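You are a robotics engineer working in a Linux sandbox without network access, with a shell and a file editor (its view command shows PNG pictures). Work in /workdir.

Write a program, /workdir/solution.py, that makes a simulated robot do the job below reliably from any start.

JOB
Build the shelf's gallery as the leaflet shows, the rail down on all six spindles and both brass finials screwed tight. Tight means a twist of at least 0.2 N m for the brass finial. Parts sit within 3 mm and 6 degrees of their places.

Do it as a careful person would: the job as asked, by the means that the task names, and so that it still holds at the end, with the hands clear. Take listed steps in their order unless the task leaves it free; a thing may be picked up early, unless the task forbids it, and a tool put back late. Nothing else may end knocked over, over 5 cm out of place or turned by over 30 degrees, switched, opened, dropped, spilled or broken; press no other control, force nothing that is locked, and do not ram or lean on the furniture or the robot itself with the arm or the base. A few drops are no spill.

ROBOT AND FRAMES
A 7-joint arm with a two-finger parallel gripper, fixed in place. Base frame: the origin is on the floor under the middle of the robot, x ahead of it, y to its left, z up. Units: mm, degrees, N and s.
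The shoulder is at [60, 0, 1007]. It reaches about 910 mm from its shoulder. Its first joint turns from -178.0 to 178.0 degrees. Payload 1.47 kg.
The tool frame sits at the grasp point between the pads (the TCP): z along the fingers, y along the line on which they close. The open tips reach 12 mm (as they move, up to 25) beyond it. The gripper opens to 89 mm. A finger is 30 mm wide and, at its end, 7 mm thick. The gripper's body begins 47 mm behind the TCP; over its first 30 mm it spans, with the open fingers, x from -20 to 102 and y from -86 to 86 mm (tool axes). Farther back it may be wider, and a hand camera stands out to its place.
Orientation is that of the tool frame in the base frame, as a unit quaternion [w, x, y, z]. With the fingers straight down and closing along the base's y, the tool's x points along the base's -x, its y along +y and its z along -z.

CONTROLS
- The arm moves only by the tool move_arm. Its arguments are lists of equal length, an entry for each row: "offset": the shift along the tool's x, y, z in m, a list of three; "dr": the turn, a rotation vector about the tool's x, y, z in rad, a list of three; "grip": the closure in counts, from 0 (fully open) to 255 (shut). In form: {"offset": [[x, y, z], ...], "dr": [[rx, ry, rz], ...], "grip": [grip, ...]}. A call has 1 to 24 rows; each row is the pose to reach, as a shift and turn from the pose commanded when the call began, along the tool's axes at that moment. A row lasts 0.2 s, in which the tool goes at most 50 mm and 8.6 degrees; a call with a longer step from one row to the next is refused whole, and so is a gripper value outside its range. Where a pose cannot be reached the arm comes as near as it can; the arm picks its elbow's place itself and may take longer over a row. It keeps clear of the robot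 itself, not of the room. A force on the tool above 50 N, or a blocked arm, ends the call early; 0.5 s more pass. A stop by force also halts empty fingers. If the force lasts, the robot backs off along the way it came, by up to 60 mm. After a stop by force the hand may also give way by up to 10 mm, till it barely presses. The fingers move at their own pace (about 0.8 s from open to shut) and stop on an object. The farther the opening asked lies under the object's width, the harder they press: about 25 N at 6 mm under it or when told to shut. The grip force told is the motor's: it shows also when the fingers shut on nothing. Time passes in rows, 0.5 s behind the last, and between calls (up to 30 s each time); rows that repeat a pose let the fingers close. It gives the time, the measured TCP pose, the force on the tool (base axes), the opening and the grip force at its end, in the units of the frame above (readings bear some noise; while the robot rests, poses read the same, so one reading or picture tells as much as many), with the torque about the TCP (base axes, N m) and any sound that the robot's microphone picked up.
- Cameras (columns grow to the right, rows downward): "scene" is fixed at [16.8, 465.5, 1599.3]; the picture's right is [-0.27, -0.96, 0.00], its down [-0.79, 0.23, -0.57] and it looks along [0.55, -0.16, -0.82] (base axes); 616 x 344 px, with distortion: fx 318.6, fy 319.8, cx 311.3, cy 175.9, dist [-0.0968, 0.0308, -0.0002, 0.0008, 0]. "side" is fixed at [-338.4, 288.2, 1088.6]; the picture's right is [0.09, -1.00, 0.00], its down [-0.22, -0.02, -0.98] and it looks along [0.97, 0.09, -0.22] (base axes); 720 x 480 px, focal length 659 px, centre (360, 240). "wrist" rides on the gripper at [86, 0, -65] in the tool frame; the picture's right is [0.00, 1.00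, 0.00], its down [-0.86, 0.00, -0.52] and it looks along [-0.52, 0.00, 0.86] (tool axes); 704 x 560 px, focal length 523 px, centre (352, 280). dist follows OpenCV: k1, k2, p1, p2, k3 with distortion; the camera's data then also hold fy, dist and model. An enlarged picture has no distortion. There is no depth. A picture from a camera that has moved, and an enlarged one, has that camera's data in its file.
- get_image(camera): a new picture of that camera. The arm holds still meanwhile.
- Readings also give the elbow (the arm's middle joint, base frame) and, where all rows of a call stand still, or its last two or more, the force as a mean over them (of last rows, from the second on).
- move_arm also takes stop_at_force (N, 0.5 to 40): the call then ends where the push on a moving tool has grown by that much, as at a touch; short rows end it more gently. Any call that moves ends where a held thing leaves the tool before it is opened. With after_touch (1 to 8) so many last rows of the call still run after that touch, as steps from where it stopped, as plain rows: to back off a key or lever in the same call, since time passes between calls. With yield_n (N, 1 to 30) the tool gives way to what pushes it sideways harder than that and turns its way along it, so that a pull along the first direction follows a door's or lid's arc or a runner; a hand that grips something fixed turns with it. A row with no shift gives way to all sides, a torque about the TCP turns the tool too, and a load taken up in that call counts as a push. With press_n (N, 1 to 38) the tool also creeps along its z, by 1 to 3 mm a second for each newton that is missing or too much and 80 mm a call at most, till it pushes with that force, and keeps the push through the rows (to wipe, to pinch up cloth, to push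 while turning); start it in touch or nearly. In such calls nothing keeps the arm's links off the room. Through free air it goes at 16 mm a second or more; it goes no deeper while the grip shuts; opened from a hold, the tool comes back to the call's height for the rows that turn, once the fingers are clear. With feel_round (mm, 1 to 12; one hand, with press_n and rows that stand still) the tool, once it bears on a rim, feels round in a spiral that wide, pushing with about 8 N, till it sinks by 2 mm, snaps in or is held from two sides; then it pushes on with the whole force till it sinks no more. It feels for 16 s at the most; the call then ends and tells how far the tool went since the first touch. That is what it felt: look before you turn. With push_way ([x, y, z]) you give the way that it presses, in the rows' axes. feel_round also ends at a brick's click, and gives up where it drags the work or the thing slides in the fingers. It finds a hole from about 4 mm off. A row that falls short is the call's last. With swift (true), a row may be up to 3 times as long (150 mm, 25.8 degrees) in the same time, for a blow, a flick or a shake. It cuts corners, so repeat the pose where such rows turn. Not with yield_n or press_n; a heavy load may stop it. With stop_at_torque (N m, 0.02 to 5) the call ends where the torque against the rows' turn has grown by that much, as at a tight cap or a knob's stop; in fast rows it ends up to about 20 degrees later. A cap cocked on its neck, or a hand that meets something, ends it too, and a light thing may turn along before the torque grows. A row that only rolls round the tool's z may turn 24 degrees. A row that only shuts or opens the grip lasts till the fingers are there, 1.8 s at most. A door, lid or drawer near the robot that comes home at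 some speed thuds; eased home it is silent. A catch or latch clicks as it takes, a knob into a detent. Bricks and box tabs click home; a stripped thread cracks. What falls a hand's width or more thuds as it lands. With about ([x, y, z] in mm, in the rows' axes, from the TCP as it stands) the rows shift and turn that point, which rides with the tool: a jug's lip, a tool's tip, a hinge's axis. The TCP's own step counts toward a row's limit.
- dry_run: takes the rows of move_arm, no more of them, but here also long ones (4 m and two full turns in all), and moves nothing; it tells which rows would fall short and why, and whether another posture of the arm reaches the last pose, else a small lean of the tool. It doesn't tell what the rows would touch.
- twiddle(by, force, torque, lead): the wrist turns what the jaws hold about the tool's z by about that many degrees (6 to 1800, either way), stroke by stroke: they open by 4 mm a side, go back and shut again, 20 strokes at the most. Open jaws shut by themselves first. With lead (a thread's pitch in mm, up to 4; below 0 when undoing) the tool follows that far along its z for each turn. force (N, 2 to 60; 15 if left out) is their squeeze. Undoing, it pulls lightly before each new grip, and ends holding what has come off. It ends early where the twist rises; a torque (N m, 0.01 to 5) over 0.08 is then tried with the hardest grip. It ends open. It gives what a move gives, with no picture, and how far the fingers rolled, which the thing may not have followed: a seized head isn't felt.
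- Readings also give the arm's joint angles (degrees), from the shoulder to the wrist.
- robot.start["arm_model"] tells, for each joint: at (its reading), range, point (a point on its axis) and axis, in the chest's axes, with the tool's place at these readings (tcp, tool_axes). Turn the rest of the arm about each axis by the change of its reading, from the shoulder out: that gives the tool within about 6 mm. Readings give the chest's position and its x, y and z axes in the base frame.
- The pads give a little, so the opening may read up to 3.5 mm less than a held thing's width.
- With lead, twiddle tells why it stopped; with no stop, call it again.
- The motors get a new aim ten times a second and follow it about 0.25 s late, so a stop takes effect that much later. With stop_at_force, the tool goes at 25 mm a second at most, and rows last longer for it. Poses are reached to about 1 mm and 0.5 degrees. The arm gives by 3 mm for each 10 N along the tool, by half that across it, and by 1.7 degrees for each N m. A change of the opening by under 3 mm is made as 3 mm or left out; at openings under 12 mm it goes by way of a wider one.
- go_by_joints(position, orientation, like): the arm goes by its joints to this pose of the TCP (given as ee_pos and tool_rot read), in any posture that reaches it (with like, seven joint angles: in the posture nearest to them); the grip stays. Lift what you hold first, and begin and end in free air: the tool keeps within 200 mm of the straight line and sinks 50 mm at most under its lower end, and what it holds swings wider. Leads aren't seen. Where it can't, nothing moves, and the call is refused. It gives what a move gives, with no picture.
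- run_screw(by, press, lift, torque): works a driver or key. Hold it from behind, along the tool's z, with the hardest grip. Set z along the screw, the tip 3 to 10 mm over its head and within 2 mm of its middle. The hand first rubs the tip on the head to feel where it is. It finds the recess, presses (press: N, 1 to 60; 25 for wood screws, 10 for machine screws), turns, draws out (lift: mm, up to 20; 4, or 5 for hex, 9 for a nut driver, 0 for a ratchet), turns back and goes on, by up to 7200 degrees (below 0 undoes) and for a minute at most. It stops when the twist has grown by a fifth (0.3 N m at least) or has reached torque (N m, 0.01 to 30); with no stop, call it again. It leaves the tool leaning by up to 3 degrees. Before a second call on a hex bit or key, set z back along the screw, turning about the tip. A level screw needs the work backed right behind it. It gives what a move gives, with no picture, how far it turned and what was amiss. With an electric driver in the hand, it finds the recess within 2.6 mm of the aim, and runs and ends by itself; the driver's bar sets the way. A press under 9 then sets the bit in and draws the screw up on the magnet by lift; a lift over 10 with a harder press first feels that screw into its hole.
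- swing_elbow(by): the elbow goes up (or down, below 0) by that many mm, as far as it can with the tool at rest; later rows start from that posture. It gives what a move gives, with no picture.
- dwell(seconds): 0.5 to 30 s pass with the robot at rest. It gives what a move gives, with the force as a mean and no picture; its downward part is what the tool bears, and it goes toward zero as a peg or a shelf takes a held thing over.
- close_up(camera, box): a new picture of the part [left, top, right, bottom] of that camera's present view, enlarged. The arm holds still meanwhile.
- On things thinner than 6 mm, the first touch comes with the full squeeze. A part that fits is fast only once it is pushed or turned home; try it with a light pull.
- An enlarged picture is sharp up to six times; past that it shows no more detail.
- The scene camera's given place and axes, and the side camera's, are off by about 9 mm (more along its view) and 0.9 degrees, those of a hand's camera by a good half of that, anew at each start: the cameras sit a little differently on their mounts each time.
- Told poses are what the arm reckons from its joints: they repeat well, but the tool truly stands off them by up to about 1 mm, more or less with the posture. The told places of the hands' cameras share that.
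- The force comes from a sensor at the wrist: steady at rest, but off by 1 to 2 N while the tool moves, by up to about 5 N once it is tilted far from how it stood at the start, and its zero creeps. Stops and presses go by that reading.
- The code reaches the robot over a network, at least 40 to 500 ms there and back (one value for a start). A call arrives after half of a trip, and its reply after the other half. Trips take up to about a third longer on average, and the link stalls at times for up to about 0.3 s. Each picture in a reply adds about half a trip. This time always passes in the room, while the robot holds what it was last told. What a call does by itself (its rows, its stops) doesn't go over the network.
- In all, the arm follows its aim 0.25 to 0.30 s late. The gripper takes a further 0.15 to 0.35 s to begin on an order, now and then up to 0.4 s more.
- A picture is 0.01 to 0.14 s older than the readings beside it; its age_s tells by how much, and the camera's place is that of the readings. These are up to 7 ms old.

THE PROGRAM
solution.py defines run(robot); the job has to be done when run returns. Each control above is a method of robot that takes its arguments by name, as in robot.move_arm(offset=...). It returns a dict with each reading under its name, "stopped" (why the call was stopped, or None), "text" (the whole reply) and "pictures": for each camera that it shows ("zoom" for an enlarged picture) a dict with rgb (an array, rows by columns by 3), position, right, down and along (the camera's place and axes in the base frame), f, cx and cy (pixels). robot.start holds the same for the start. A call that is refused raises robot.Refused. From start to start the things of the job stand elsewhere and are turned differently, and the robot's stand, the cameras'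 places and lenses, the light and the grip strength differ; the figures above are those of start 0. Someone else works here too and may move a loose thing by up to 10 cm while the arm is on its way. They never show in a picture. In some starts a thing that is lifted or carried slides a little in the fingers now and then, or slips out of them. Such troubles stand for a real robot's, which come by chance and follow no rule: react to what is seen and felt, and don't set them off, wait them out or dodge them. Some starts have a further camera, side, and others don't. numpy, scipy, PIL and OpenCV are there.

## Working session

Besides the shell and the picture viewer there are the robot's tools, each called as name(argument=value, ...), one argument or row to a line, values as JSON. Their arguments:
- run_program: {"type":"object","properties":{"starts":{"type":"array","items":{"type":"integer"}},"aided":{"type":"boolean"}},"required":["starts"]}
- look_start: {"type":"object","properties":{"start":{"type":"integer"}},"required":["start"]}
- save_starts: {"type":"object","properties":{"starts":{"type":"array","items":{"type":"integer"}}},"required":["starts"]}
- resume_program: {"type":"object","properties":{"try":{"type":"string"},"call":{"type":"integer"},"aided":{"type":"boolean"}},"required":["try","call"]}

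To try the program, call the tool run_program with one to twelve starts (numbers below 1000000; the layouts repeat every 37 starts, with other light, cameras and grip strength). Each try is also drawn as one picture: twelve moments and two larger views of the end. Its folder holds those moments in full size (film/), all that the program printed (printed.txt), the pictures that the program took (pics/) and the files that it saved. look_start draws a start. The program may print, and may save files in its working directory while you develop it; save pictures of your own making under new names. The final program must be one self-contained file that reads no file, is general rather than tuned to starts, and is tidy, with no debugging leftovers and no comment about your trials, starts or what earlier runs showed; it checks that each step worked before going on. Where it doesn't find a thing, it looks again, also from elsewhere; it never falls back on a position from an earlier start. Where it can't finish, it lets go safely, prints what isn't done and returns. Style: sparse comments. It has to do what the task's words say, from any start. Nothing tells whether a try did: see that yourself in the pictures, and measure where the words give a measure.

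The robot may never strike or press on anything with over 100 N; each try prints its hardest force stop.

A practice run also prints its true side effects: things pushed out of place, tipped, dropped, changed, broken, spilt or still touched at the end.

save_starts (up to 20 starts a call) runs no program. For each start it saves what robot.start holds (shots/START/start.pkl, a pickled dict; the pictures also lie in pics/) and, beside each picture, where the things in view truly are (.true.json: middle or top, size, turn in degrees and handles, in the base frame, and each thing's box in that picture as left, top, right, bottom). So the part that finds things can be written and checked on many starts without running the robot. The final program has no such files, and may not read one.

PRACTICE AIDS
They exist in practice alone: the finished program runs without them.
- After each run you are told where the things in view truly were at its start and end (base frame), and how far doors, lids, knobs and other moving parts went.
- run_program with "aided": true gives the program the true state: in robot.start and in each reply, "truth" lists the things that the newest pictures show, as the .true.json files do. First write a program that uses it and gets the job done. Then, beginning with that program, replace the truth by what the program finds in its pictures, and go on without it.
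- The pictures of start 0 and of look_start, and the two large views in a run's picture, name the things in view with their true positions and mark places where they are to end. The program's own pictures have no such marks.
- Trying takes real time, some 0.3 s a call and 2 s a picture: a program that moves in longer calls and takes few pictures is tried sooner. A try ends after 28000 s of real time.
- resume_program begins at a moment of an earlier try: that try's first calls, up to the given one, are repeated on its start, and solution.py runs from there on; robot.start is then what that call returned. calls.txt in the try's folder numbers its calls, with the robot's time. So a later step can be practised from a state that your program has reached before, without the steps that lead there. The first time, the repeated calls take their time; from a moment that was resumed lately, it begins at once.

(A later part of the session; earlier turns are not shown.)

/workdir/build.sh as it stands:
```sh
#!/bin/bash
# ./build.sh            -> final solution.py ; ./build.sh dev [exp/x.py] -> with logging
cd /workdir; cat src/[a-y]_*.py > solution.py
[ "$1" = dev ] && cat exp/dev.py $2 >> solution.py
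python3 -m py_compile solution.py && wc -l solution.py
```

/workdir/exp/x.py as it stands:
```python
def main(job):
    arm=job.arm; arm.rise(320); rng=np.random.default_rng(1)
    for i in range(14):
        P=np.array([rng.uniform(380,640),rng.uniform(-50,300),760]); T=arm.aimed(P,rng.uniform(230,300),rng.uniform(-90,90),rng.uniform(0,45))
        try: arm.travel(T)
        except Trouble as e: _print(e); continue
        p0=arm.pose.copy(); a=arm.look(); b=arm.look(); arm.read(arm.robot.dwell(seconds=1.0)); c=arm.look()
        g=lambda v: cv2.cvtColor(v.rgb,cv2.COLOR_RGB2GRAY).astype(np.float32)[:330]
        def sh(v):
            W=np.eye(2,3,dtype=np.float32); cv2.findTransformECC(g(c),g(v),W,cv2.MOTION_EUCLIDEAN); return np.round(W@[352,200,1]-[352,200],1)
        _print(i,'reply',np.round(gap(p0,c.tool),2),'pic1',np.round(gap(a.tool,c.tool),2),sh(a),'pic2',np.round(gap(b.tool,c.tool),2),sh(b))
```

View /workdir/v/a.png

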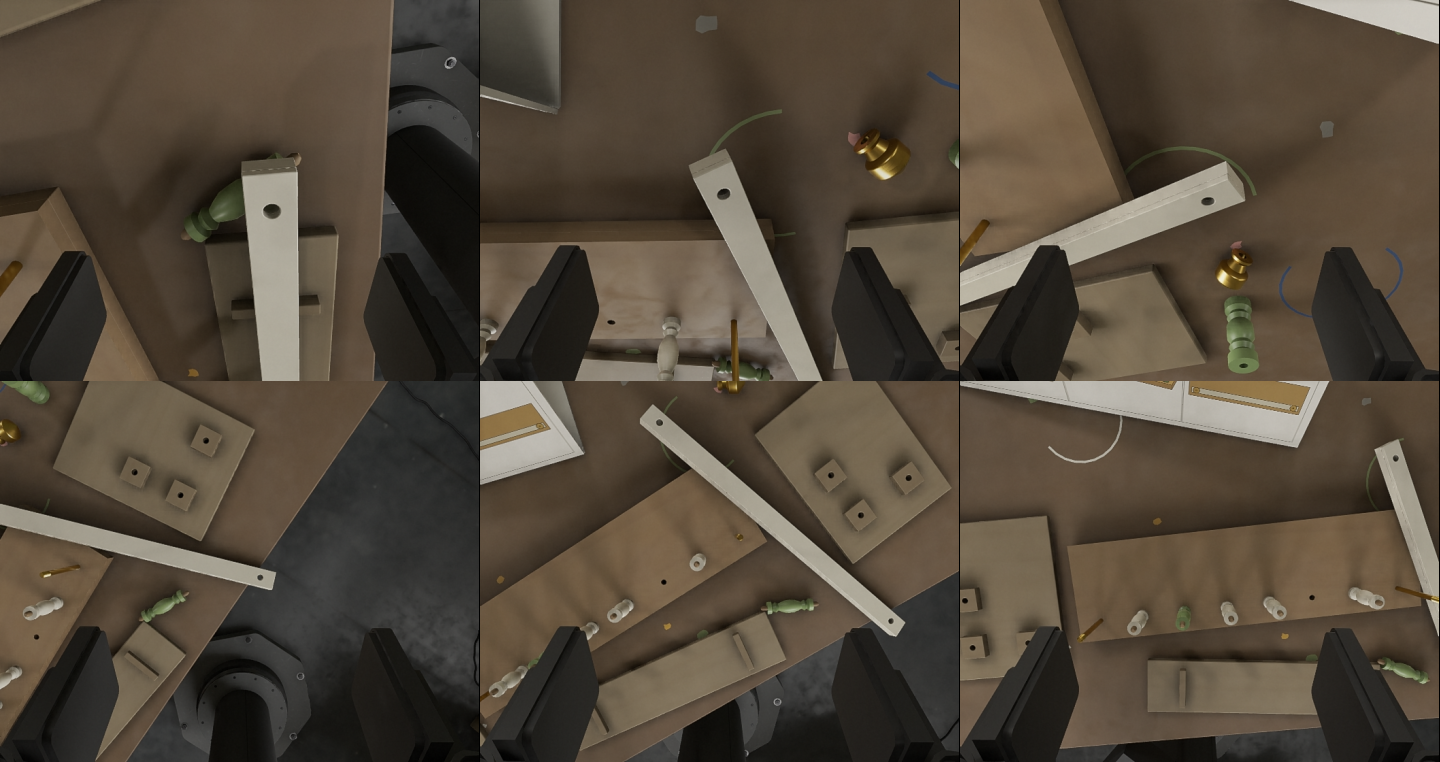

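```bash
cd /workdir && cat src/h_plan.py
```

```text
HOVER = 55
# Where a part's middle lies on the pads (across them, and back from the tips), and the cost of that.
PADS = [(0, 9, 0), (0, 6, 8), (6, 7, 6), (-6, 7, 6), (9, 5, 16), (-9, 5, 16), (11, 3.5, 30), (-11, 3.5, 30)]
PITCHES = [0] + [sign * deg for deg in (12, 22, 30, 36, 42, 48, 54, 60, 66, 76, 90, 105, 120, 143, 165) for sign in (1, -1)]
SLIGHT_PITCHES = [deg for deg in PITCHES if abs(deg) < 70]
HEADINGS = [turn(UP, deg) for deg in range(0, 360, 15)]


def cheapest(options, rest, slack=8):
    """The best of (cost, option) pairs, where rest(option) gives the rest of the cost and a result."""
    best, least = None, math.inf
    for cost, option in sorted(options, key=lambda o: o[0]):
        if cost + slack >= least:
            break
        more, result = rest(option)
        if cost + more < least:
            best, least = result, cost + more
    return least, best


def way_up(tool):
    """The steepest direction in the plane of the pads."""
    return unit(UP - (UP @ tool[:3, 1]) * tool[:3, 1])


def holding(kind, pitch, x=0, depth=9):
    """The pose in the tool of a turned part whose head leans toward the camera by pitch."""
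    axis = turn([0, 1, 0], -pitch) @ -UP
    return pose(frame(axis, np.array([0.0, 1, 0])), [x, 0, tip_reach(2 * kind.radius) - depth])


def openings(width):
    return [min(width + spare, Arm.FULL) for spare in (14, 9, 6)]


def resting(kind, tilt, spot):
    return pose(turn([0, 1, 0], tilt), spot + kind.resting_height(abs(tilt)) * UP)


class Grasp:
    """The tool's pose on a thing, the opening to come with, the thing's pose in the tool, its width there and the opening to ask."""

    def __init__(self, tool, opening, hold, width, shut=0):
        self.tool, self.opening, self.hold, self.width, self.shut = tool, opening, hold, width, shut


class Planner:
    """Chooses how to take things and set them down so that the hand stays clear and within reach."""

    def __init__(self, scene):
        self.scene, self.arm, self.space = scene, scene.arm, scene.space
        self.failed = []

    def mistrust(self, tool):
        """The cost of poses like those that have failed."""
        return sum(35 * (norm(flat(T[:3, 3] - tool[:3, 3])) < 35 and abs(T[:3, 1] @ tool[:3, 1]) > 0.9) for T in self.failed)

    def passage(self, tool, openings, skip=(), rise=HOVER):
        """The cost of coming down to a pose, and the best of the openings for it."""
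        poses = [shifted(tool, d * way_up(tool)) for d in np.linspace(0, rise, int(rise / 14) + 1)]
        clear, best = 0.8, None
        for opening in openings:
            least = math.inf
            for T in poses:
                least = min(least, self.space.hand_clearance(T, opening, skip))
                if least < clear:
                    break
            else:
                clear, best = least + 0.3, opening
            if least < -6 or clear > 4:
                break
        q = best and self.arm.posture(tool)[0]
        if q is None or self.space.arm_clearance(self.arm.model.frames(q)[0]) < 0:
            return math.inf, None
        return 10 * max(0, 3 - clear) + max(0, 7 - clear) + self.arm.reachable([poses[-1], tool]), best

    def lean_cost(self, tool):
        """A first guess at how awkward a pose is; endless if it is plainly impossible."""
        lean = angle(tool[:3, 2], -UP)
        wrist = norm(apply(tool, [0, 0, -247]) - self.arm.model.shoulder)
        if lean > 80 or wrist > 700:
            return math.inf
        swing = angle(flat(tool[:3, 0]), flat(tool[:3, 3] - self.arm.model.shoulder))
        return 0.3 * lean + 0.05 * swing + 0.3 * max(0, wrist - 630) + 0.6 * abs(90 - angle(tool[:3, 1], UP))

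    def setting(self, hold, targets, width, skip=(), rise=HOVER, free=True):
        """The cost and the best pose for a held thing; targets are (cost, pose), and may be free to turn about the vertical."""
        options = []
        for cost, target in targets:
            if self.arm.lowest(target @ inv(hold), width + 7) > self.space.table:
                outward = unit(flat(target[:3, 3] - self.arm.model.shoulder))
                for R in HEADINGS if free else HEADINGS[:1]:
                    T = turned(target, R, target[:3, 3])
                    # A lying part is easiest to stand up with its head toward the robot.
                    awry = 30 * free * (T[:3, 2] @ outward + norm(T[:2, 2]))
                    tool = T @ inv(hold)
                    options.append((cost + awry + self.lean_cost(tool) + self.mistrust(tool), T))
        return cheapest([o for o in options if o[0] < math.inf],
                        lambda T: (self.passage(T @ inv(hold), [width + 7], skip, rise)[0], T))

    def grasp(self, part, targets, pitches, rise=HOVER, skews=(0,), pads=PADS):
        """The cost and the best grasp of a turned part for bringing it to one of the targets."""
        kind, standing = part.kind, abs(part.axis[2]) > 0.94
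        girth, length = 2 * kind.radius, np.ptp(kind.whole[0]) + 1
        # With its head toward the camera, a part's lean in the fingers is hard to measure.
        holds = [(cost + 0.35 * min(abs(pitch), 66) + 10 * (30 < pitch < 66), holding(kind, pitch, x, depth))
                 for pitch in pitches for x, depth, cost in pads]
        leans = range(0, 180, 15) if standing else (0, 8, -8, 16, -16, 24, -24)
        options = []
        for axis in [part.axis] if standing or not kind.reversible else [part.axis, -part.axis]:
            level = frame(axis, across(axis) if standing else np.cross(UP, axis))
            for roll, skew in [(deg + half, skew) for skew in skews for deg in ((0,) if skew else leans) for half in (0, 180)]:
                T = pose(level @ turn(UP, roll), part.centre)
                askew = turned(T, turn(UP, skew), part.centre)
                for i, (cost, hold) in enumerate(holds):
                    # Taken end to end, the fingers stay wide and their tips reach less far.
                    tool = nudged(askew @ inv(hold), [0, 0, (skew == 90) * (tip_reach(girth) - tip_reach(length))])
                    if tool[2, 2] < -0.3:
                        options.append((cost + 40 * bool(skew) + self.lean_cost(tool) + self.mistrust(tool), (tool, T, (i, skew))))
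        settings = {}

        def rest(option):
            tool, T, key = option
            width, shut = length if key[1] else girth, (length - 8) * (key[1] == 90)
            if settings.get(key) == math.inf or self.arm.lowest(tool, shut or girth) < self.space.table + 0.8:
                return math.inf, None
            if key[1] and self.space.hand_clearance(tool, shut or girth, [part]) < 0.5:
                return math.inf, None
            cost, opening = self.passage(tool, openings(width))
            if cost < math.inf and key not in settings:
                settings[key] = self.setting(inv(tool) @ T, targets, width, [part], rise)[0]
            return cost + settings.get(key, 0), Grasp(tool, opening, inv(tool) @ T, width, shut)

        return cheapest([o for o in options if o[0] < math.inf], rest, 20)

    def rail_grasp(self, targets, rough=False):
        """The cost and the best grasp of the rail for bringing it to one of the targets; a rough one may be far out, shallow or askew."""
        options = []
        offsets = (0, 25, -25, 55, -55) + (95, -95, 135, -135, 175, -175) * rough
        grips = np.vstack([box((0, 90, 180, 270), [0], (0, 180)), box((0, 180), (12, -12, 17, -17, 23, -23, 30, -30), (0, 180))])
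        for roll, skew, half in grips[rough | (grips[:, 1] == 0)]:
            R = turn([1, 0, 0], roll + skew)
            _, y, z = (RAIL @ R.T).T
            width, top = np.ptp(y), z[np.abs(y) > y.max() - 0.1].max()
            for x, depth, _ in box(offsets, (14, 11, 8) + (6, 4.5, 3.5) * rough, [0]):
                hold = pose(turn([0, 1, 0], 180) @ turn(UP, half) @ R, [x, 0, tip_reach(width) - depth + top])
                tool = self.scene.rail @ inv(hold)
                if tool[2, 2] < -0.55:
                    cost = (300 + 7 * abs(x)) / depth + 200 * (abs(x) > 55) + 40 * bool(skew)
                    options.append((cost + self.lean_cost(tool) + self.mistrust(tool), (tool, hold, width)))

        def rest(option):
            tool, hold, width = option
            cost, opening = self.passage(tool, openings(width))
            if cost < math.inf:
                cost += self.setting(hold, targets, width, ['rail'], free=False)[0]
            return cost, Grasp(tool, opening, hold, width)

        return cheapest([o for o in options if o[0] < math.inf], rest)

    def either_end(self, targets, rail):
        """The rail's targets both ways round, with the cost of turning it that far."""
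        return [(cost + 0.6 * angle(T[:3, 0], rail[:3, 0]), T) for cost, target in targets for T in (target, slid(target, [0, 0, 0, 180]))]

    def beds(self, rail):
        """Where to set down a rail that lies badly: best so far over that it falls a quarter turn toward right side up."""
        scene = self.scene
        bars = [(abs(x) / 2, slid(T, [x, 0, BARS[0][:, 2].max(), 0])) for corners, T in scene.boards if corners is RAIL_BOARD for x in (0, 60, -60)]
        options, as_it_lies = [], 400 if rail[2, 3] < self.space.table + 20 else 900
        for sign in (1, -1):
            for cost, T in bars + [(25, slid(scene.shelf, [0, 55, 0, 0]))]:
                options += [(cost + more, T, sign * roll) for more, roll in ((0, 0), (60, 42), (90, 50), (as_it_lies, 90), (as_it_lies, 180))]
            # From upside down, the lower finger needs room: between the bars, or beyond the shelf's edge.
            options += [(cost + 10 * (roll - 100), slid(T, [0, -8 * sign, 0, 0]), sign * roll) for cost, T in bars for roll in (110, 114, 117)]
            for x, y, deg in box((0, 80, -80), (SHELF[:, 1].min() + 22, SHELF[:, 1].max() - 22), (90, 70, 110, 50, 130)):
                options += [(15 * (roll - 100), slid(scene.shelf, [x, y, 0, deg]), sign * roll) for roll in (120, 123)]
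        targets = []
        for cost, level, roll in options:
            if abs(roll) <= 90 * math.ceil((angle(rail[:3, 2], UP) - 20) / 90):
                R = turn([1, 0, 0], roll)
                T = pose(R, -(RAIL @ R.T)[:, 2].min() * UP)
                room = apply(T, box_edges(RAIL, 8)) * [1.02, 2.2, 1] + 3 * UP
                if self.space.load_clearance(apply(level, room), ['rail']) > 2:
                    targets.append((cost, level @ T))
        return self.either_end(targets, rail)

    def spots(self, near, skip=(), on_shelf=True, count=5):
        """Free places to set down a small part, each with a cost; the best lie well away from the table's edge."""
        scene, shoulder = self.scene, flat(self.arm.model.shoulder)
        middle = bearing(scene.shelf[:3, 3] - shoulder)
        places = [shoulder + r * heading(middle + d) + self.space.table * UP for r in range(420, 691, 30) for d in range(-54, 55, 3)]
        places = [P for P in places if within(scene.top, P) > 50]
        if on_shelf:
            places += list(apply(scene.shelf, box(range(-160, 161, 40), [60], [0])))
        rated = []
        for P in places:
            solids = self.space.near(P, 130, skip)
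            low = min([s.distance(P[None] + 5 * UP)[0] for s in solids if s.points[:, 2].max() > P[2] + 2], default=130)
            high = min([s.distance(P[None] + 40 * UP)[0] for s in solids if s.points[:, 2].max() > P[2] + 30], default=130)
            if low > 28:
                reach = 0.1 * abs(norm(flat(P) - shoulder) - 520) + 0.08 * norm(P - near) + 0.5 * (P[2] - self.space.table)
                brink = 0.5 * max(0, 180 - within(scene.top, P))
                rated.append((0.3 * max(0, 110 - high) + 0.4 * max(0, 55 - low) + reach + brink, P))
        chosen = []
        for cost, P in sorted(rated, key=lambda r: r[0]):
            if len(chosen) < count and all(norm(P - Q) > 70 for _, Q in chosen):
                chosen.append((cost, P))
        return [(cost - chosen[0][0], P) for cost, P in chosen]


class RodSearch:
    """How likely it is that the rail fits the rods at each shift and turn from where the pictures put it."""
    CATCH = 1.4

    def __init__(self):
        spans = np.arange(-7, 7.1, 0.5), np.arange(-5, 5.1, 0.5), [0], np.arange(-1, 1.01, 0.1)
        self.moves = np.stack(np.meshgrid(*spans, indexing='ij'), -1).reshape(len(spans[0]), len(spans[1]), -1, 4)
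        self.ends = self.moves[..., None, :2] + np.radians(self.moves[..., None, 3:]) * SLOTS[::7, 1::-1]
        self.odds = (1 + np.sum((self.moves / [3, 3, 1, 0.5]) ** 2, -1)) ** -3

    def guess(self):
        return self.moves.reshape(-1, 4)[np.argmax(gaussian_filter(self.odds, 1.4, mode='constant'))]

    def learn(self, rail, missed):
        """Takes in a pose in which the rail did not go down, and which of its ends were felt to miss."""
        off = np.linalg.norm(self.ends - (apply(rail, SLOTS[::7]) - SLOTS[::7])[:, :2], axis=-1)
        passing = 0.05 + 0.9 * ramp(-off, -self.CATCH - 0.5, -self.CATCH + 0.5)
        self.odds = self.odds * (np.where(missed, 1 - passing, passing).prod(-1) if any(missed) else 1 - passing.prod(-1))
```

```bash
cd /workdir && cat src/g_scene.py
```

```text
class Scene:
    """Where the things are, kept up to date from wrist pictures, and how far the gallery is built."""

    def __init__(self, arm):
        self.arm, self.space = arm, arm.space
        self.shelf = self.rail = self.leaflet = self.top = None
        self.parts, self.boards, self.doubts = [], [], []
        self.surveys = 0
        self.seated, self.capped, self.railed = set(), set(), False

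    def slot(self, k, height=0):
        return self.shelf @ pose(np.eye(3), SLOTS[k] + height * UP)

    def place_of(self, k):
        """Where the middle of the spindle or post of a slot belongs."""
        return self.slot(k, -ROW[k].foot)

    def rail_place(self):
        return shifted(self.shelf, (RAIL_LEVEL + RAIL[:, 2].max()) * UP)

    def finial_place(self, k):
        return self.slot(k, RAIL_LEVEL + np.ptp(RAIL[:, 2]) - FINIAL.foot)

    def doubted(self, part):
        return any(norm(flat(part.centre - P)) < 30 for P in self.doubts)

    def lacks(self):
        """Whether something that is still needed has not been found."""
        needed = [ROW[k] for k in range(len(ROW)) if k not in self.seated] + [FINIAL] * (2 - len(self.capped))
        found = [part.kind for part in self.parts if not self.doubted(part)]
        return any(found.count(kind) < needed.count(kind) for kind in needed) or (self.rail is None and not self.railed)

    def fixtures(self):
        """Name, pose and shape of all but the loose turned parts; a shape is a box's corners or a kind."""
        out = [('shelf', self.shelf, SHELF)] + [(('rod', k), self.slot(k), ROD) for k in (0, 7)]
        out += [(('seated', k), self.place_of(k), ROW[k]) for k in self.seated]
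        out += [(('finial', k), self.finial_place(k), FINIAL) for k in self.capped]
        if self.railed or self.rail is not None:
            out.append(('rail', self.rail_place() if self.railed else self.rail, RAIL))
        if self.leaflet is not None:
            out += [('leaflet', self.leaflet, LEAFLET), ('sheet', self.leaflet @ SHEET_LEAN, SHEET)]
        for i, (corners, T) in enumerate(self.boards):
            blocks = BARS if corners is RAIL_BOARD else [HOLDER + p for p in HOLDERS]
            out += [(('board', i, j), T, block) for j, block in enumerate([corners] + blocks)]
        return out

    def furnish(self):
        things = self.fixtures() + [(part, part.pose, part.kind) for part in self.parts]
        self.space.solids = {name: Solid(T, shape.points if isinstance(shape, Kind) else shape) for name, T, shape in things}

    def sweep(self, middle, stations):
        """Pictures from high up, wherever the arm can go; a station is a radius and a bearing from middle."""
        views = []
        for radius, offset in stations:
            P = flat(self.arm.model.shoulder) + radius * heading(middle + offset) + self.space.table * UP
            if self.top is None or within(self.top, P) > -40:
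                with suppress(Trouble):
                    self.arm.travel(self.arm.aimed(P, 450, middle + offset, 35 if radius > 600 else 25))
                views.append(self.arm.look())
        return views

    def overview(self, wide=False):
        stations = [(490, d) for d in (-38, -13, 13, 38)] + [(690, d) for d in (46, 23, 0, -23, -46)]
        if wide:
            stations = ([(530, d) for d in (-65, -45, -25, 0, 25, 45, 65)] + [(730, d) for d in (68, 52, 36, 18, -18, -36, -52, -68)]
                        + [(400, d) for d in (-40, 0, 40)])
        aside = (0, 5, -5, 9, -9)[self.surveys % 5]
        self.surveys += 1
        return self.sweep(bearing(self.shelf[:3, 3] - self.arm.model.shoulder) + aside, stations)

    def begin(self):
        """Finds the shelf, learns the camera's mount and the table's height on it, and finds the rest."""
        arm, lens = self.arm, self.arm.lens
        camera = arm.robot.start['pictures']['scene']
        eye, ray = np.array(camera['position']), np.array(camera['along'])
        middle = bearing(eye + ray * (self.space.table - eye[2]) / ray[2] - arm.model.shoulder)
        arm.rise(320)
        views = []
        for station in [(radius, d) for radius in (530, 690) for d in (10, -10, 30, -30, 50, -50, 75, -75)]:
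            views += self.sweep(middle, [station])
            self.shelf, score = find_row(views, self.space.table + SHELF_HEIGHT, (), False)
            if score > 0.8:
                break
        if score < 0.5:
            raise Trouble('the shelf is nowhere to be seen')
        wide = self.overview()
        self.shelf, _ = find_row(wide, self.shelf[2, 3], (), False)
        strip = apply(self.shelf, box(range(-160, 161, 8), (-14, 14), [0]))
        pine = np.vstack([lens.pine] + [lookup(v.logs, v.project(strip))[v.sees(strip)] for v in wide])
        lens.pine = np.median(pine[pine.max(1) < BURNT], 0)
        for view in wide:
            view.adopt(lens)
        self.leaflet = find_leaflet(Plan(wide, self.space.table), self.space.table, self.shelf)
        self.furnish()
        close = []
        out = bearing(self.shelf[:3, 1] * np.sign(self.shelf[:3, 1] @ (self.shelf[:3, 3] - arm.model.shoulder)))
        for x, swing, tilt in ((0, -90, 0), (-100, 0, 0), (0, 0, 35), (100, 0, 0), (0, 90, 0)):
            arm.travel(arm.aimed(self.shelf[:3, 3] + x * heading(out + 90), 270, out + swing, tilt))
            close.append(arm.look())
        mount, row, error = calibrate(close, self.shelf)
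        if error > 1.2:
            raise Trouble('the pictures of the shelf do not agree')
        lens.mount = mount
        self.space.table = row[2, 3] - SHELF_HEIGHT
        for view in wide + close:
            view.adopt(lens)
        self.shelf = max((slid(row, [0, 0, 0, deg]) for deg in (0, 180)), key=lambda T: fit_block(close, T, SHELF, 'pine', (2, 1))[1])
        self.top = find_table(Plan(wide, self.space.table), self.space.table)
        self.take_stock(wide)

    def survey(self, wide=False):
        """Looks over the whole table again."""
        views = self.overview(wide)
        share = self.track_shelf(views)
        if share < 0.45:
            before = self.shelf
            row, _ = find_row(views, self.space.table + SHELF_HEIGHT, self.seated, self.railed)
            self.shelf = row if row[:3, 0] @ before[:3, 0] > 0 else slid(row, [0, 0, 0, 180])
            self.furnish()
            if self.track_shelf(views) <= share:
                self.shelf = before
                self.furnish()
                if not share:
                    raise Trouble('the shelf is not to be found')
        self.audit(views)
        self.take_stock(views)

    def take_stock(self, views):
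        table = self.space.table
        plan = Plan(views, table)
        self.leaflet = find_leaflet(plan, table, self.shelf)
        taken = plan.cover(self.shelf, SHELF) | (1 - plan.cover(np.eye(4), np.column_stack([self.top, np.zeros(4)])))
        if self.leaflet is not None:
            taken |= plan.cover(self.leaflet, LEAFLET * [1.3, 2, 1])
        self.rail = None
        if not self.railed:
            rough = max((plan.match(rail_pattern(plan, z), z, range(180)) for z in table + np.array([10, 28, 95])), key=lambda m: m[1])
            rail, share = fit_rail(views, rough[0])
            self.rail = rail if rough[1] > 0.5 and share > 0.5 else None
        self.boards = find_boards(plan, table, taken, 0 * taken if self.rail is None else plan.cover(self.rail, RAIL * [1, 1.3, 1]))
        self.find_loose(views)
        self.boards = [(corners, T if corners is RAIL_BOARD else self.board_way(views, T)) for corners, T in self.boards]
        self.furnish()

    def board_way(self, views, T):
        """A spindle board's pose, turned so that its holders are where spindles stand or holes show."""
        def signs(T):
            holes = apply(T, HOLDERS)
            standing = sum(any(norm(flat(p.centre - P)) < 8 and p.kind.pegged for p in self.parts) for P in holes)
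            dark = [lookup(cv2.dilate(v.spots(v.scale(P)), np.ones((7, 7))), v.project(P)) for v in views for P in holes if v.sees(P)]
            return standing + 3 * np.mean(dark or [0])
        return max((T, slid(T, [0, 0, 0, 180])), key=signs)

    def find_loose(self, views):
        """Renews the loose parts that the pictures cover."""
        known = [(T, shape.rough if isinstance(shape, Kind) else [shape]) for name, T, shape in self.fixtures()
                 if name != 'shelf' and name[0] != 'board']
        found = [part for part in find_parts(views, known, self.shelf, self.top)
                 if norm(flat(part.centre - self.arm.model.shoulder)) < 890]

        def same(a, b):
            return norm(a.centre - b.centre) < 18 and a.kind.tint == b.kind.tint

        def covered(part):
            points, itself = apply(part.pose, part.kind.points[::9]), [p for p in self.parts if same(p, part)]
            return sum(v.sees(points).all() and self.space.hidden(v.eye, points, itself).mean() < 0.3 for v in views) >= 2

        def merit(part, old):
            return fit_part(views, part, (1.2,), (1, 1, 1, 3, 3), self.space, [old])[1] - part.unrest

        def gone(part):
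            if any(norm(part.centre - T[:3, 3]) < 10 for T, _ in known):
                return True
            if any(same(part, new) and (covered(new) or merit(new, part) > merit(part, part) + 0.1) for new in found):
                return True
            return covered(part) and not any(self.showing([view], part, (2, 1.2), (1, 1, 1, 3, 3)) for view in views)

        kept = [old for old in self.parts if not gone(old)]
        self.parts = kept + [new for new in found if not any(same(old, new) for old in kept)
                             and (len(views) > 4 or any(same(old, new) for old in self.parts) or covered(new))]
        self.furnish()

    def shelf_contour(self, view, T):
        """The shelf's top with its free holes and rods; once the rail is on, what stands under it as well."""
        free = [SLOTS[k] for k in range(1, 7) if k not in self.seated]
        contour = [(*outline(view, T, [SHELF[1::2]], 5), 'pine'), hole_contour(view, T, free, HOLE_RADIUS)]
        for k in {0, 7} - self.capped:
            foot = RAIL_LEVEL + 13 if self.railed else RAIL_LEVEL if k in self.seated else 0
            points, normals = outline(view, T, [p + SLOTS[k] for p in ROD.pieces], 2)
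            contour.append((points[points[:, 2] > foot + 1], normals[points[:, 2] > foot + 1], 'brass'))
        contour = visible(view, T, contour, self.space, ['shelf', ('rod', 0), ('rod', 7)])
        for k, kind in enumerate(ROW if self.railed else ()):
            part = (*outline(view, T, [p + SLOTS[k] - kind.foot * UP for p in kind.rough], 4), kind.tint)
            contour += visible(view, T, [part], self.space, ['shelf', ('rod', k), ('seated', k)])
        return contour

    def track_shelf(self, views):
        """Refines the shelf's pose and returns the share of its edges that show; 0 if it isn't near where it was."""
        start = pose(self.shelf[:3, :3], [*self.shelf[:2, 3], self.space.table + SHELF_HEIGHT])
        best, most, bar = None, 0, 0.3
        for along in (0, 5, -5, 12, -12, 19, -19):
            far = abs(along) > 5
            if far and most > 0.5:
                break
            T, share = fit(lambda x: slid(start, x + [along, 0, 0, 0]), (3, 3, 0.5, 0.7), views, self.shelf_contour, (4, 2, 1, 0.7))
            if share > bar + 0.12 * far:
                best, most, bar = T, share, share + 0.04
        if most:
            self.shelf = best
            self.furnish()
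        return most

    def dragged(self, k, P):
        """Takes in that an end of the shelf has been dragged till its rod is under P."""
        x, y, _ = apply(inv(self.slot(k)), P)
        self.shelf = slid(self.shelf, [x, y / 2, 0, math.degrees(y / 2 / SLOTS[k, 0])])
        self.furnish()

    def showing(self, views, part, reaches, spreads, skip=()):
        """A part as its edges and its colour show near its pose, or None."""
        seen, share = fit_part(views, part, reaches, spreads, self.space, skip)
        kind = part.kind
        core = apply(seen.pose, kind.points[np.abs(kind.points[:, 2]) < kind.head][::5] * 0.6)
        colours = [lookup(v.colour(kind.tint), v.project(core))[v.sees(core) & ~self.space.hidden(v.eye, core, [part, *skip])] for v in views]
        # In shade a colour fades, but a clear outline makes up for that.
        return seen if share > 0.4 and np.mean(np.concatenate(colours + [[0]])) > (0.1 if share > 0.55 else 0.4) else None

    def standing(self, views, kind, place, skip):
        """How high over a place a part of that kind stands upright, or None."""
        part = self.showing(views, Part(kind, place), (4, 2, 1, 0.6), (1.5, 1.5, 4, 4, 4), skip)
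        if part and norm(flat(part.centre - place[:3, 3])) < 5 and angle(part.axis, UP) < 6:
            return part.centre[2] - place[2, 3]

    def is_seated(self, views, k):
        height = self.standing(views, ROW[k], self.place_of(k), [('seated', k), ('rod', k)])
        return height is not None and abs(height) < 4.5

    def finial_height(self, views, k):
        """How far the finial on a rod stands above the rail, or None."""
        height = self.standing(views, FINIAL, shifted(self.finial_place(k), 2 * UP), [('finial', k), ('rod', k), 'rail'])
        return None if height is None else height + 2

    def audit(self, views):
        """Takes from the pictures how far the gallery is built."""
        covered = bool(self.capped)
        if len(self.seated) == len(ROW) and not covered:
            rail, share = fit(lambda x: nudged(self.rail_place(), x), (2, 1, 5, 3, 1.5, 0.3), views,
                              lambda view, T: visible(view, T, rail_contour(view, T)[:2]), (6, 3, 1.5, 0.7))
            covered = share > 0.5
            self.railed = covered and (apply(rail, RAIL) - apply(self.rail_place(), RAIL))[:, 2].max() < 3
        if not covered:
            self.railed = False
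            self.seated = {k for k in range(len(ROW)) if self.is_seated(views, k)}
        self.furnish()
        if self.railed:
            self.capped = {k for k in (0, 7) if self.finial_height(views, k) is not None}
            self.furnish()

    def check_gallery(self):
        """Audits the gallery from close by, and returns the pictures."""
        views = []
        for x in sorted((-115, 115), key=lambda x: norm(apply(self.shelf, [x, 0, 0]) - self.arm.pose[:3, 3])):
            for side in (1, -1) if not views else (-1, 1):
                points = apply(self.shelf, box(x + np.linspace(-75, 75, 4), [0], [45]))
                self.arm.travel(self.arm.viewpoint(points, 280, list(self.space.solids), side=UP + side * self.shelf[:3, 1]))
                views.append(self.arm.look())
        if not self.track_shelf(views):
            raise Trouble('the shelf is not where it was')
        self.audit(views)
        return views

    def close_views(self, points, distance, skip, count=2):
        views = []
        for _ in range(count):
            self.arm.travel(self.arm.viewpoint(points, distance, skip, [v.eye for v in views]))
            views.append(self.arm.look())
        return views

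    def inspect(self, part):
        """The part as it shows from close by, with what stands round it."""
        views = self.close_views(apply(part.pose, part.kind.points[::15]), 220, [part])
        self.find_loose(views)
        near = [p for p in self.parts if p.kind is part.kind and norm(p.centre - part.centre) < 45]
        if not near:
            self.doubts.append(part.centre)
            raise Trouble('the %s is not where it was' % part.kind.name)
        part = min(near, key=lambda p: norm(p.centre - part.centre))
        part.pose = fit_part(views, part, (1.5, 0.8, 0.5), space=self.space)[0].pose
        if angle(part.axis, UP) < 6:
            part.pose = pose(np.eye(3), part.centre)
        self.furnish()
        return part

    def inspect_rail(self):
        """Measures the rail from above and from both sides, and turns its z away from its blind holes."""
        if self.rail is None:
            raise Trouble('the rail is nowhere to be seen')
        views = []
        near = min((-130, 130), key=lambda x: norm(apply(self.rail, [x, 0, 0]) - self.arm.pose[:3, 3]))
        for x, side in ((near, 0.6), (near, -0.9), (0, 0), (-near, -0.6), (-near, 0.9)):
            points = apply(self.rail, box(x + np.linspace(-60, 60, 7), [0], [0]))
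            self.arm.travel(self.arm.viewpoint(points, 260, ['rail'], side=UP + side * np.cross(UP, self.rail[:3, 0])))
            views.append(self.arm.look())
        rail, share = fit_rail(views, self.rail, self.space)
        if share < 0.6 or norm(rail[:3, 3] - self.rail[:3, 3]) > 15:
            raise Trouble('the rail is not where it was')
        darkness = {1: [], -1: []}
        for view in views:
            spots = cv2.dilate(view.spots(view.scale(rail[:3, 3])), np.ones((5, 5)))
            for side in darkness:
                for P in apply(rail, SLOTS[1:-1] + [0, 0, side * 6.5]):
                    if angle(view.eye - P, side * rail[:3, 2]) < 65 and view.sees(P, 8) and not self.space.hidden(view.eye, P[None], ['rail'])[0]:
                        darkness[side].append(lookup(spots, view.project(P)))
        side = max(darkness, key=lambda s: len(darkness[s]))
        if len(darkness[side]) < 3:
            raise Trouble('the faces of the rail do not show')
        holed = np.median(darkness[side]) > 0.12
        self.rail = nudged(rail, [0, 0, 0, 180]) if holed == (side > 0) else rail
        self.furnish()
```

```bash
cd /workdir && ./build.sh dev
```

```text
2305 solution.py
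```

run_program(
  starts=[1002],
  aided=true,
)

```text
start 1002: the program ran to its end; ended at 929 s after 372 calls; force stops 0; side effects: none; picture: runs/058_start1002/film.png
truly, at the start (base frame, mm): pine shelf board middle [451.0, 250.0, 791.0], turned -44.0 degrees; white gallery spindle middle [163.0, 453.0, 787.0], turned -45.0 degrees; green gallery spindle middle [212.0, 403.0, 787.0], turned -45.0 degrees; white gallery spindle middle [205.0, 495.0, 787.0], turned -45.0 degrees; gallery post middle [189.0, 565.0, 768.0], turned 40.0 degrees; white gallery spindle middle [619.0, -39.0, 787.0], turned -37.0 degrees; green gallery spindle middle [674.0, -81.0, 787.0], turned -37.0 degrees; white gallery spindle middle [655.0, 9.0, 787.0], turned -37.0 degrees; gallery post middle [770.0, 106.0, 768.0], turned 129.0 degrees; gallery rail middle [361.0, 135.0, 763.0], turned -49.0 degrees; brass finial middle [266.0, 598.0, 752.0], turned 59.0 degrees; brass finial middle [730.0, 149.0, 752.0], turned 99.0 degrees; shelf leaflet middle [588.0, 533.0, 873.0], turned -60.0 degrees; spindle board middle [226.0, 467.0, 749.0], turned -45.0 degrees; rail board middle [361.0, 135.0, 748.0], turned -49.0 degrees
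truly, at the end (base frame, mm): pine shelf board middle [444.0, 246.0, 791.0], turned -43.0 degrees; white gallery spindle middle [326.0, 310.0, 790.0], turned -118.0 degrees; green gallery spindle middle [364.0, 275.0, 790.0], turned -73.0 degrees; white gallery spindle middle [402.0, 239.0, 790.0], turned -88.0 degrees; gallery post middle [287.0, 345.0, 790.0], turned 29.0 degrees; white gallery spindle middle [515.0, 133.0, 790.0], turned -22.0 degrees; green gallery spindle middle [477.0, 168.0, 790.0], turned -21.0 degrees; white gallery spindle middle [439.0, 204.0, 790.0], turned -6.0 degrees; gallery post middle [553.0, 96.0, 790.0], turned 159.0 degrees; gallery rail middle [421.0, 221.0, 825.0], turned -43.0 degrees; brass finial middle [288.0, 345.0, 847.0], turned 153.0 degrees; brass finial middle [553.0, 97.0, 847.0], turned -105.0 degrees; baluster board middle [680.0, -16.0, 749.0], turned -37.0 degrees; rail board middle [361.0, 135.0, 748.0], turned -49.0 degrees
the gallery is built
```

```bash
cd /workdir && ls runs | tail -3 && cat exp/vlib.py && cat exp/dev.py && cat resume.py && cat runs/057_start1002/pics/227_wrist.json
```

```text
057_start1010
057_start1011
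058_start1002
import glob,pickle,sys,time
for f in sorted(glob.glob('/workdir/src/[a-y]_*.py')): exec(compile(open(f).read(),f,'exec'))
sys.path.insert(0,'/workdir')
from mont import mont
np.set_printoptions(suppress=True,precision=2,linewidth=170)
def draw(view,T,cont,im=None):
    im=view.rgb.copy() if im is None else im
    for pts,nr,_ in cont:
        for u,n in zip(view.project(apply(T,pts)),nr):
            cv2.line(im,tuple((u*16).astype(int)),tuple(((u+3*n)*16).astype(int)),(255,0,255),1,cv2.LINE_AA,4)
    return im
def mkview(p,lens):
    T=p['told']
    v=View(dict(right=T[:3,0],down=T[:3,1],along=T[:3,2],position=T[:3,3],rgb=cv2.imdecode(p['jpg'],1),f=p['f'],cx=p['centre'][0]+.5,cy=p['centre'][1]+.5),lens,p['opening'])
    v.tag=p['tag']; return v
def load(d,tag=None,lens=None): return [mkview(p,lens or Lens()) for p in pickle.load(open(d+'/pics.pkl','rb')) if tag is None or p['tag'].startswith(tag)]
def ba_lens(s):
    M,S=pickle.load(open('/workdir/exp/ba.pkl','rb'))[s]; L=Lens(); L.mount=M
    P=apply(S,box(range(-160,161,20),(20,50,80),[0]))
    L.pine=np.median(np.vstack([lookup(v.logs,v.project(P[v.sees(P)])) for v in load(SETS[s],'holes',L)]),0); return L,S
from tr import truth
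SETS={s:f'/workdir/runs/010_start{s}' for s in (1,4,16,20,26,35,7,23,36,19)}; SETS.update({s:f'/workdir/runs/009_start{s}' for s in (12,29)})
def true_row(s):
    b=[x for x in truth(s) if 'pine' in x['name']][0]
    S=pose(turn(UP,b['yaw']),b['centre'][:2]+[762]); return S@pose(np.eye(3),[0,-35,0])
def rec(d): return {p['n']:p for p in pickle.load(open(d+'/pics.pkl','rb'))}
def rview(d,n,R=None,final=False):
    R=R or rec(d); p=R[n]; q=R[max(R)] if final else p; L=Lens(); L.mount=q['mount']; L.pine=q['pine']; T=p['told']
    v=View(dict(right=T[:3,0],down=T[:3,1],along=T[:3,2],position=T[:3,3],rgb=cv2.imread(sorted(glob.glob(f'{d}/pics/*_wrist.png'),key=lambda f:int(f.split('/')[-1].split('_')[0]))[-len(R):][sorted(R).index(n)])[:,:,::-1].copy(),f=p['f'],cx=p['centre'][0]+.5,cy=p['centre'][1]+.5),L,p['opening'])
    v.n=n; v.rec=p; return v
KINDS={k.name:k for k in (WHITE,GREEN,POST,FINIAL)}
class FakeRobot:
    def __init__(s,n): s.start=pickle.load(open(f'/workdir/shots/{n}/start.pkl','rb'))
def rscene(d,n):
    p=rec(d)[n]; arm=Arm(FakeRobot(0),Space(p['table'])); sc=Scene(arm); arm.lens.mount=p['mount']; arm.lens.pine=p['pine']; arm.q=p['q']; arm.aim=arm.pose=p['told']@inv(CAMERA); arm.opening=p['opening']
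    sc.shelf,sc.seated,sc.rail,sc.railed,sc.capped,sc.leaflet,sc.top=(p[k] for k in 'shelf seated rail railed capped leaflet top'.split())
    sc.parts=[Part(KINDS[k],T) for k,T in p['parts']]; sc.boards=[(RAIL_BOARD if r else SPINDLE_BOARD,T) for r,T in p['boards']]; sc.furnish(); return sc
def crop(v,P,r=45,im=None,out=360):
    im=v.rgb if im is None else im; c=v.project(P); k=out/(2*r*v.scale(P))
    return cv2.warpAffine(im,np.array([[k,0,out/2-k*c[0]],[0,k,out/2-k*c[1]]]),(out,out),flags=cv2.INTER_CUBIC)
def tile(ims,cols,out='v/a.png'):
    ims=list(ims)
    while len(ims)%cols: ims.append(0*ims[0])
    cv2.imwrite(out,np.vstack([np.hstack(ims[i:i+cols]) for i in range(0,len(ims),cols)])[:,:,::-1])
def grey3(a): return (np.dstack([a]*3)*255).astype(np.uint8)


import pickle as _pk, functools as _ft, os as _os, time as _tm, traceback as _tb
np.set_printoptions(suppress=True,precision=2,linewidth=190)
_LOG=open('log.txt','w'); _print=print
def dbg(*a): _print(*a,file=_LOG,flush=True)
_PICS=[]; _N=[0]; _D=[0]; _TRUTH=[None]; _JOB=[None]
def _fmt(x):
    if isinstance(x,Part): return '%s@%s/%.0f'%(x.kind.name,np.round(x.centre,1),angle(x.axis,UP))
    if isinstance(x,Kind): return x.name
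    if isinstance(x,Grasp): return 'G(psi%.0f lean%.0f x%.0f z%.0f open%s w%.0f)'%(math.degrees(math.atan2(x.hold[0,2],-x.hold[2,2])),angle(x.tool[:3,2],-UP),x.hold[0,3],x.hold[2,3],x.opening,x.width)
    if isinstance(x,np.ndarray): return 'T%s z%s'%(np.round(x[:3,3],1),np.round(x[:3,2],2)) if x.shape==(4,4) else (str(np.round(x,1)) if x.size<8 else 'arr')
    if isinstance(x,(float,np.floating)): return '%.2f'%x
    if isinstance(x,View): return 'v%d'%x.n
    if isinstance(x,(tuple,list)): return '('+' '.join(map(_fmt,x))+')' if len(x)<7 else 'list%d'%len(x)
    if isinstance(x,(int,str,bool,np.bool_,type(None))): return str(x)
    return '.'
def _trace(cls,name,after=None,quiet=False):
    f=getattr(cls,name) if cls else globals()[name]
    def g(*a,**k):
        if not quiet: dbg('  '*_D[0]+'>',name,*[_fmt(x) for x in a[bool(cls):]])
        _D[0]+=1; t0=_tm.time()
        try: r=f(*a,**k)
        except Trouble as e: dbg('  '*_D[0]+'!',name,e); raise
        finally: _D[0]-=1
        if r is not None or after: dbg('  '*_D[0]+'<',name,_fmt(r),after(*a) if after else '','%.0fs'%(_tm.time()-t0) if _tm.time()-t0>3 else '')
        return r
    setattr(cls,name,g) if cls else globals().__setitem__(name,g)
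class _Robot:
    def __init__(s,r): s.r=r; s.start=r.start; s.Refused=r.Refused
    def __getattr__(s,n):
        def f(**k):
            try: r=getattr(s.r,n)(**k)
            except s.r.Refused as e: dbg('  '*_D[0]+'REFUSED',n,e,np.array(k.get('like',0)),np.array(k.get('position',0)),_JOB[0].arm.q); raise
            _N[0]+=1
            if r.get('truth'): _TRUTH[0]=r['truth']
            if n not in('get_image','go_by_joints','close_up','dry_run') or r.get('stopped'):
                dbg('  '*_D[0]+'#%d'%_N[0],n,len(k.get('grip',[])) or '',{a:b for a,b in k.items() if a not in('offset','dr','grip','position','orientation','like')} or '','p',np.array(r['ee_pos']),'F',np.array(r['wrist_force']),'w',r['width'],(r.get('stopped') or '').replace('the force on the tool changed by as much as was asked; the commanded pose now lies on the row\'s line, as far along as the tool got','TOUCH'),
                    *([l for l in r['text'].split('\n') if not l.startswith(('time','ee_pos','tool_rot','wrist_force','width','grasp_f','joint','elbow','chest'))] if n=='twiddle' or 'sound' in r['text'] or 'feel_round' in k or 'stop_at_torque' in k else []))
            return r
        return f
_oldlook=Arm.look
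def _look(self,*a,**k):
    v=_oldlook(self,*a,**k); v.n=_N[0]; j=_JOB[0]
    _PICS.append(dict(n=v.n,told=v.told,f=v.f,centre=v.centre,opening=v.opening,mount=self.lens.mount,pine=self.lens.pine,q=self.q,hold=j and j.hand.hold,kind=j and j.hand.kind and j.hand.kind.name,width=j and j.hand.width,ready=j and j.rail_ready,tight=j and set(j.tight),shelf=j and j.scene.shelf,seated=j and set(j.scene.seated),truth=_TRUTH[0],
        parts=j and [(p.kind.name,p.pose) for p in j.scene.parts],rail=j and j.scene.rail,railed=j and j.scene.railed,capped=j and set(j.scene.capped),boards=j and [(c is RAIL_BOARD,T) for c,T in j.scene.boards],leaflet=j and j.scene.leaflet,top=j and j.scene.top,table=self.space.table))
    return v
Arm.look=_look
_oldfit=fit
def fit(place,spreads,views,contour,reaches):
    T,share=_oldfit(place,spreads,views,contour,reaches); _LAST[:]=[share,inv(place(np.zeros(len(spreads))))@T,[v.n for v in views][:3]]
    return T,share
_LAST=[]
def _last(*a): return 'share %.2f d %s r %s %s'%(_LAST[0],_LAST[1][:3,3],np.degrees(rotvec(_LAST[1][:3,:3])),_LAST[2])
def _stock(sc,*a): return 'table %.1f rail %s boards %d leaflet %s parts %s'%(sc.space.table,_fmt(sc.rail),len(sc.boards),sc.leaflet is not None,' '.join(_fmt(p) for p in sc.parts))
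def _mh(h,v):
    if not h.kind: return 'rail hold %s pitch %.1f'%(h.hold[:3,3],90-angle(h.hold[:3,0],UP))
    return 'share %.2f d %s r %.1f v%d'%(_FH[0],_FH[1][:3,3],np.degrees(rotvec(_FH[1][:3,:3]))[1],v.n)
_FH=[0,0]; _oldfh=fit_held
def fit_held(view,kind,hold):
    r=_oldfh(view,kind,hold); _FH[:]=[r[1],inv(hold)@r[0]]; return r
_oldroute=Arm.route
def _route(self,goal):
    r=_oldroute(self,goal)
    if self.load is not None and len(r)>1: dbg('  '*_D[0]+'route',[int(self.lowest(self.model.frames(q)[0,-1])-self.space.table) for q in [self.q]+r],'turn %.0f'%np.abs(goal-self.q).max())
    return r
Arm.route=_route
_oldlearn=RodSearch.learn
def _learn(self,rail,missed): dbg('  '*_D[0]+'rods',(apply(rail,SLOTS[::7])-SLOTS[::7]).ravel(),missed); _oldlearn(self,rail,missed)
RodSearch.learn=_learn
for _n in 'restage seat_next handle_rail mount_rail cap_next resume_screwing screw'.split(): _trace(Job,_n)
for _n in 'set_down lay_rail put_away'.split(): _trace(Hand,_n)
for _n in 'land line_up'.split(): _trace(Hand,_n,None,True)
_trace(Hand,'measure_hold',_mh,True)
_oldclose=Hand.close_on
def _close(self,*a,**k): dbg('  '*_D[0]+'hover fit',_last()); return _oldclose(self,*a,**k)
Hand.close_on=_close
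_trace(Scene,'take_stock',_stock,True); _trace(Scene,'track_shelf',_last,True); _trace(Scene,'inspect',_last,True); _trace(Scene,'inspect_rail',lambda s:_fmt(s.rail),True); _trace(Scene,'survey')
_trace(Scene,'audit',lambda s,v:'seated %s railed %s capped %s'%(sorted(s.seated),s.railed,s.capped),True)
_oldst=Scene.standing
def _st(self,views,kind,*a):
    r=_oldst(self,views,kind,*a)
    if len(views)<3 or kind is FINIAL and r is not None or r is None and _LAST[0]>0.35: dbg('  '*_D[0]+'standing',kind.name,_fmt(r),_last())
    return r
Scene.standing=_st
_trace(None,'fit_rail',None,True)
_trace(None,'calibrate',None,True); _trace(Planner,'grasp',None,True); _trace(Planner,'rail_grasp',None,True)
def print(*a): dbg('PRINT',*a); _print(*a)
Job.PATIENCE=10
def main(job): job.run()
def run(robot):
    t0=_tm.time(); c0=_tm.process_time()
    try: _JOB[0]=Job(_Robot(robot)); main(_JOB[0])
    except Exception: dbg(_tb.format_exc()[-700:]); print(_tb.format_exc().split('\n')[-2][-150:])
    finally: _pk.dump(_PICS,open('pics.pkl','wb')); dbg('END calls',_N[0],'pics',len(_PICS),'real %.0f cpu %.0f'%(_tm.time()-t0,_tm.process_time()-c0))
# python3 resume.py RUN LOOK_N exp/x.py : dev build whose main() starts from the scene recorded at that look
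import sys,pickle,base64,subprocess,re
d,n,x=sys.argv[1],int(sys.argv[2]),sys.argv[3]
p={p['n']:p for p in pickle.load(open(f'runs/{d}/pics.pkl','rb'))}[n]; p.pop('truth')
st=pickle.load(open('shots/0/start.pkl','rb')); p['model']={k:st[k] for k in ('arm_model','chest position')}
open('/tmp/res.py','w').write(f'''
import base64 as _b
_P=_pk.loads(_b.b64decode({base64.b64encode(pickle.dumps(p))!r})); _N[0]={sys.argv[4] if len(sys.argv)>4 else n}
_oldinit=Job.__init__
def _init(self,robot):
    robot.start=dict(_P['model'],**robot.start); _oldinit(self,robot); p=_P; sc=self.scene; K={{k.name:k for k in (WHITE,GREEN,POST,FINIAL)}}
    self.arm.lens.mount,self.arm.lens.pine,self.space.table=p['mount'],p['pine'],p['table']
    sc.shelf,sc.seated,sc.rail,sc.railed,sc.capped,sc.leaflet,sc.top=(p[k] for k in 'shelf seated rail railed capped leaflet top'.split())
    sc.parts=[Part(K[k],T) for k,T in p['parts']]; sc.boards=[(RAIL_BOARD if r else SPINDLE_BOARD,T) for r,T in p['boards']]; sc.furnish()
    self.rail_ready=p.get('ready',True); self.tight=p.get('tight',set())
    if p['hold'] is not None:
        self.hand.carrying(K.get(p['kind']),p['hold']); self.hand.width=p.get('width') or 2*self.hand.kind.radius; self.hand.girth=min(self.hand.width,24); self.arm.counts=255
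Job.__init__=_init
'''+open(x).read())
subprocess.run(['./build.sh','dev','/tmp/res.py'])
{"position": [539.6, -60.9, 886.6], "right": [-0.8153, -0.5791, 0.0036], "down": [-0.4971, 0.7031, 0.5084], "along": [-0.297, 0.4127, -0.8611], "f": 522.6, "cx": 352.0, "cy": 280.0, "age_s": 0.05}
```

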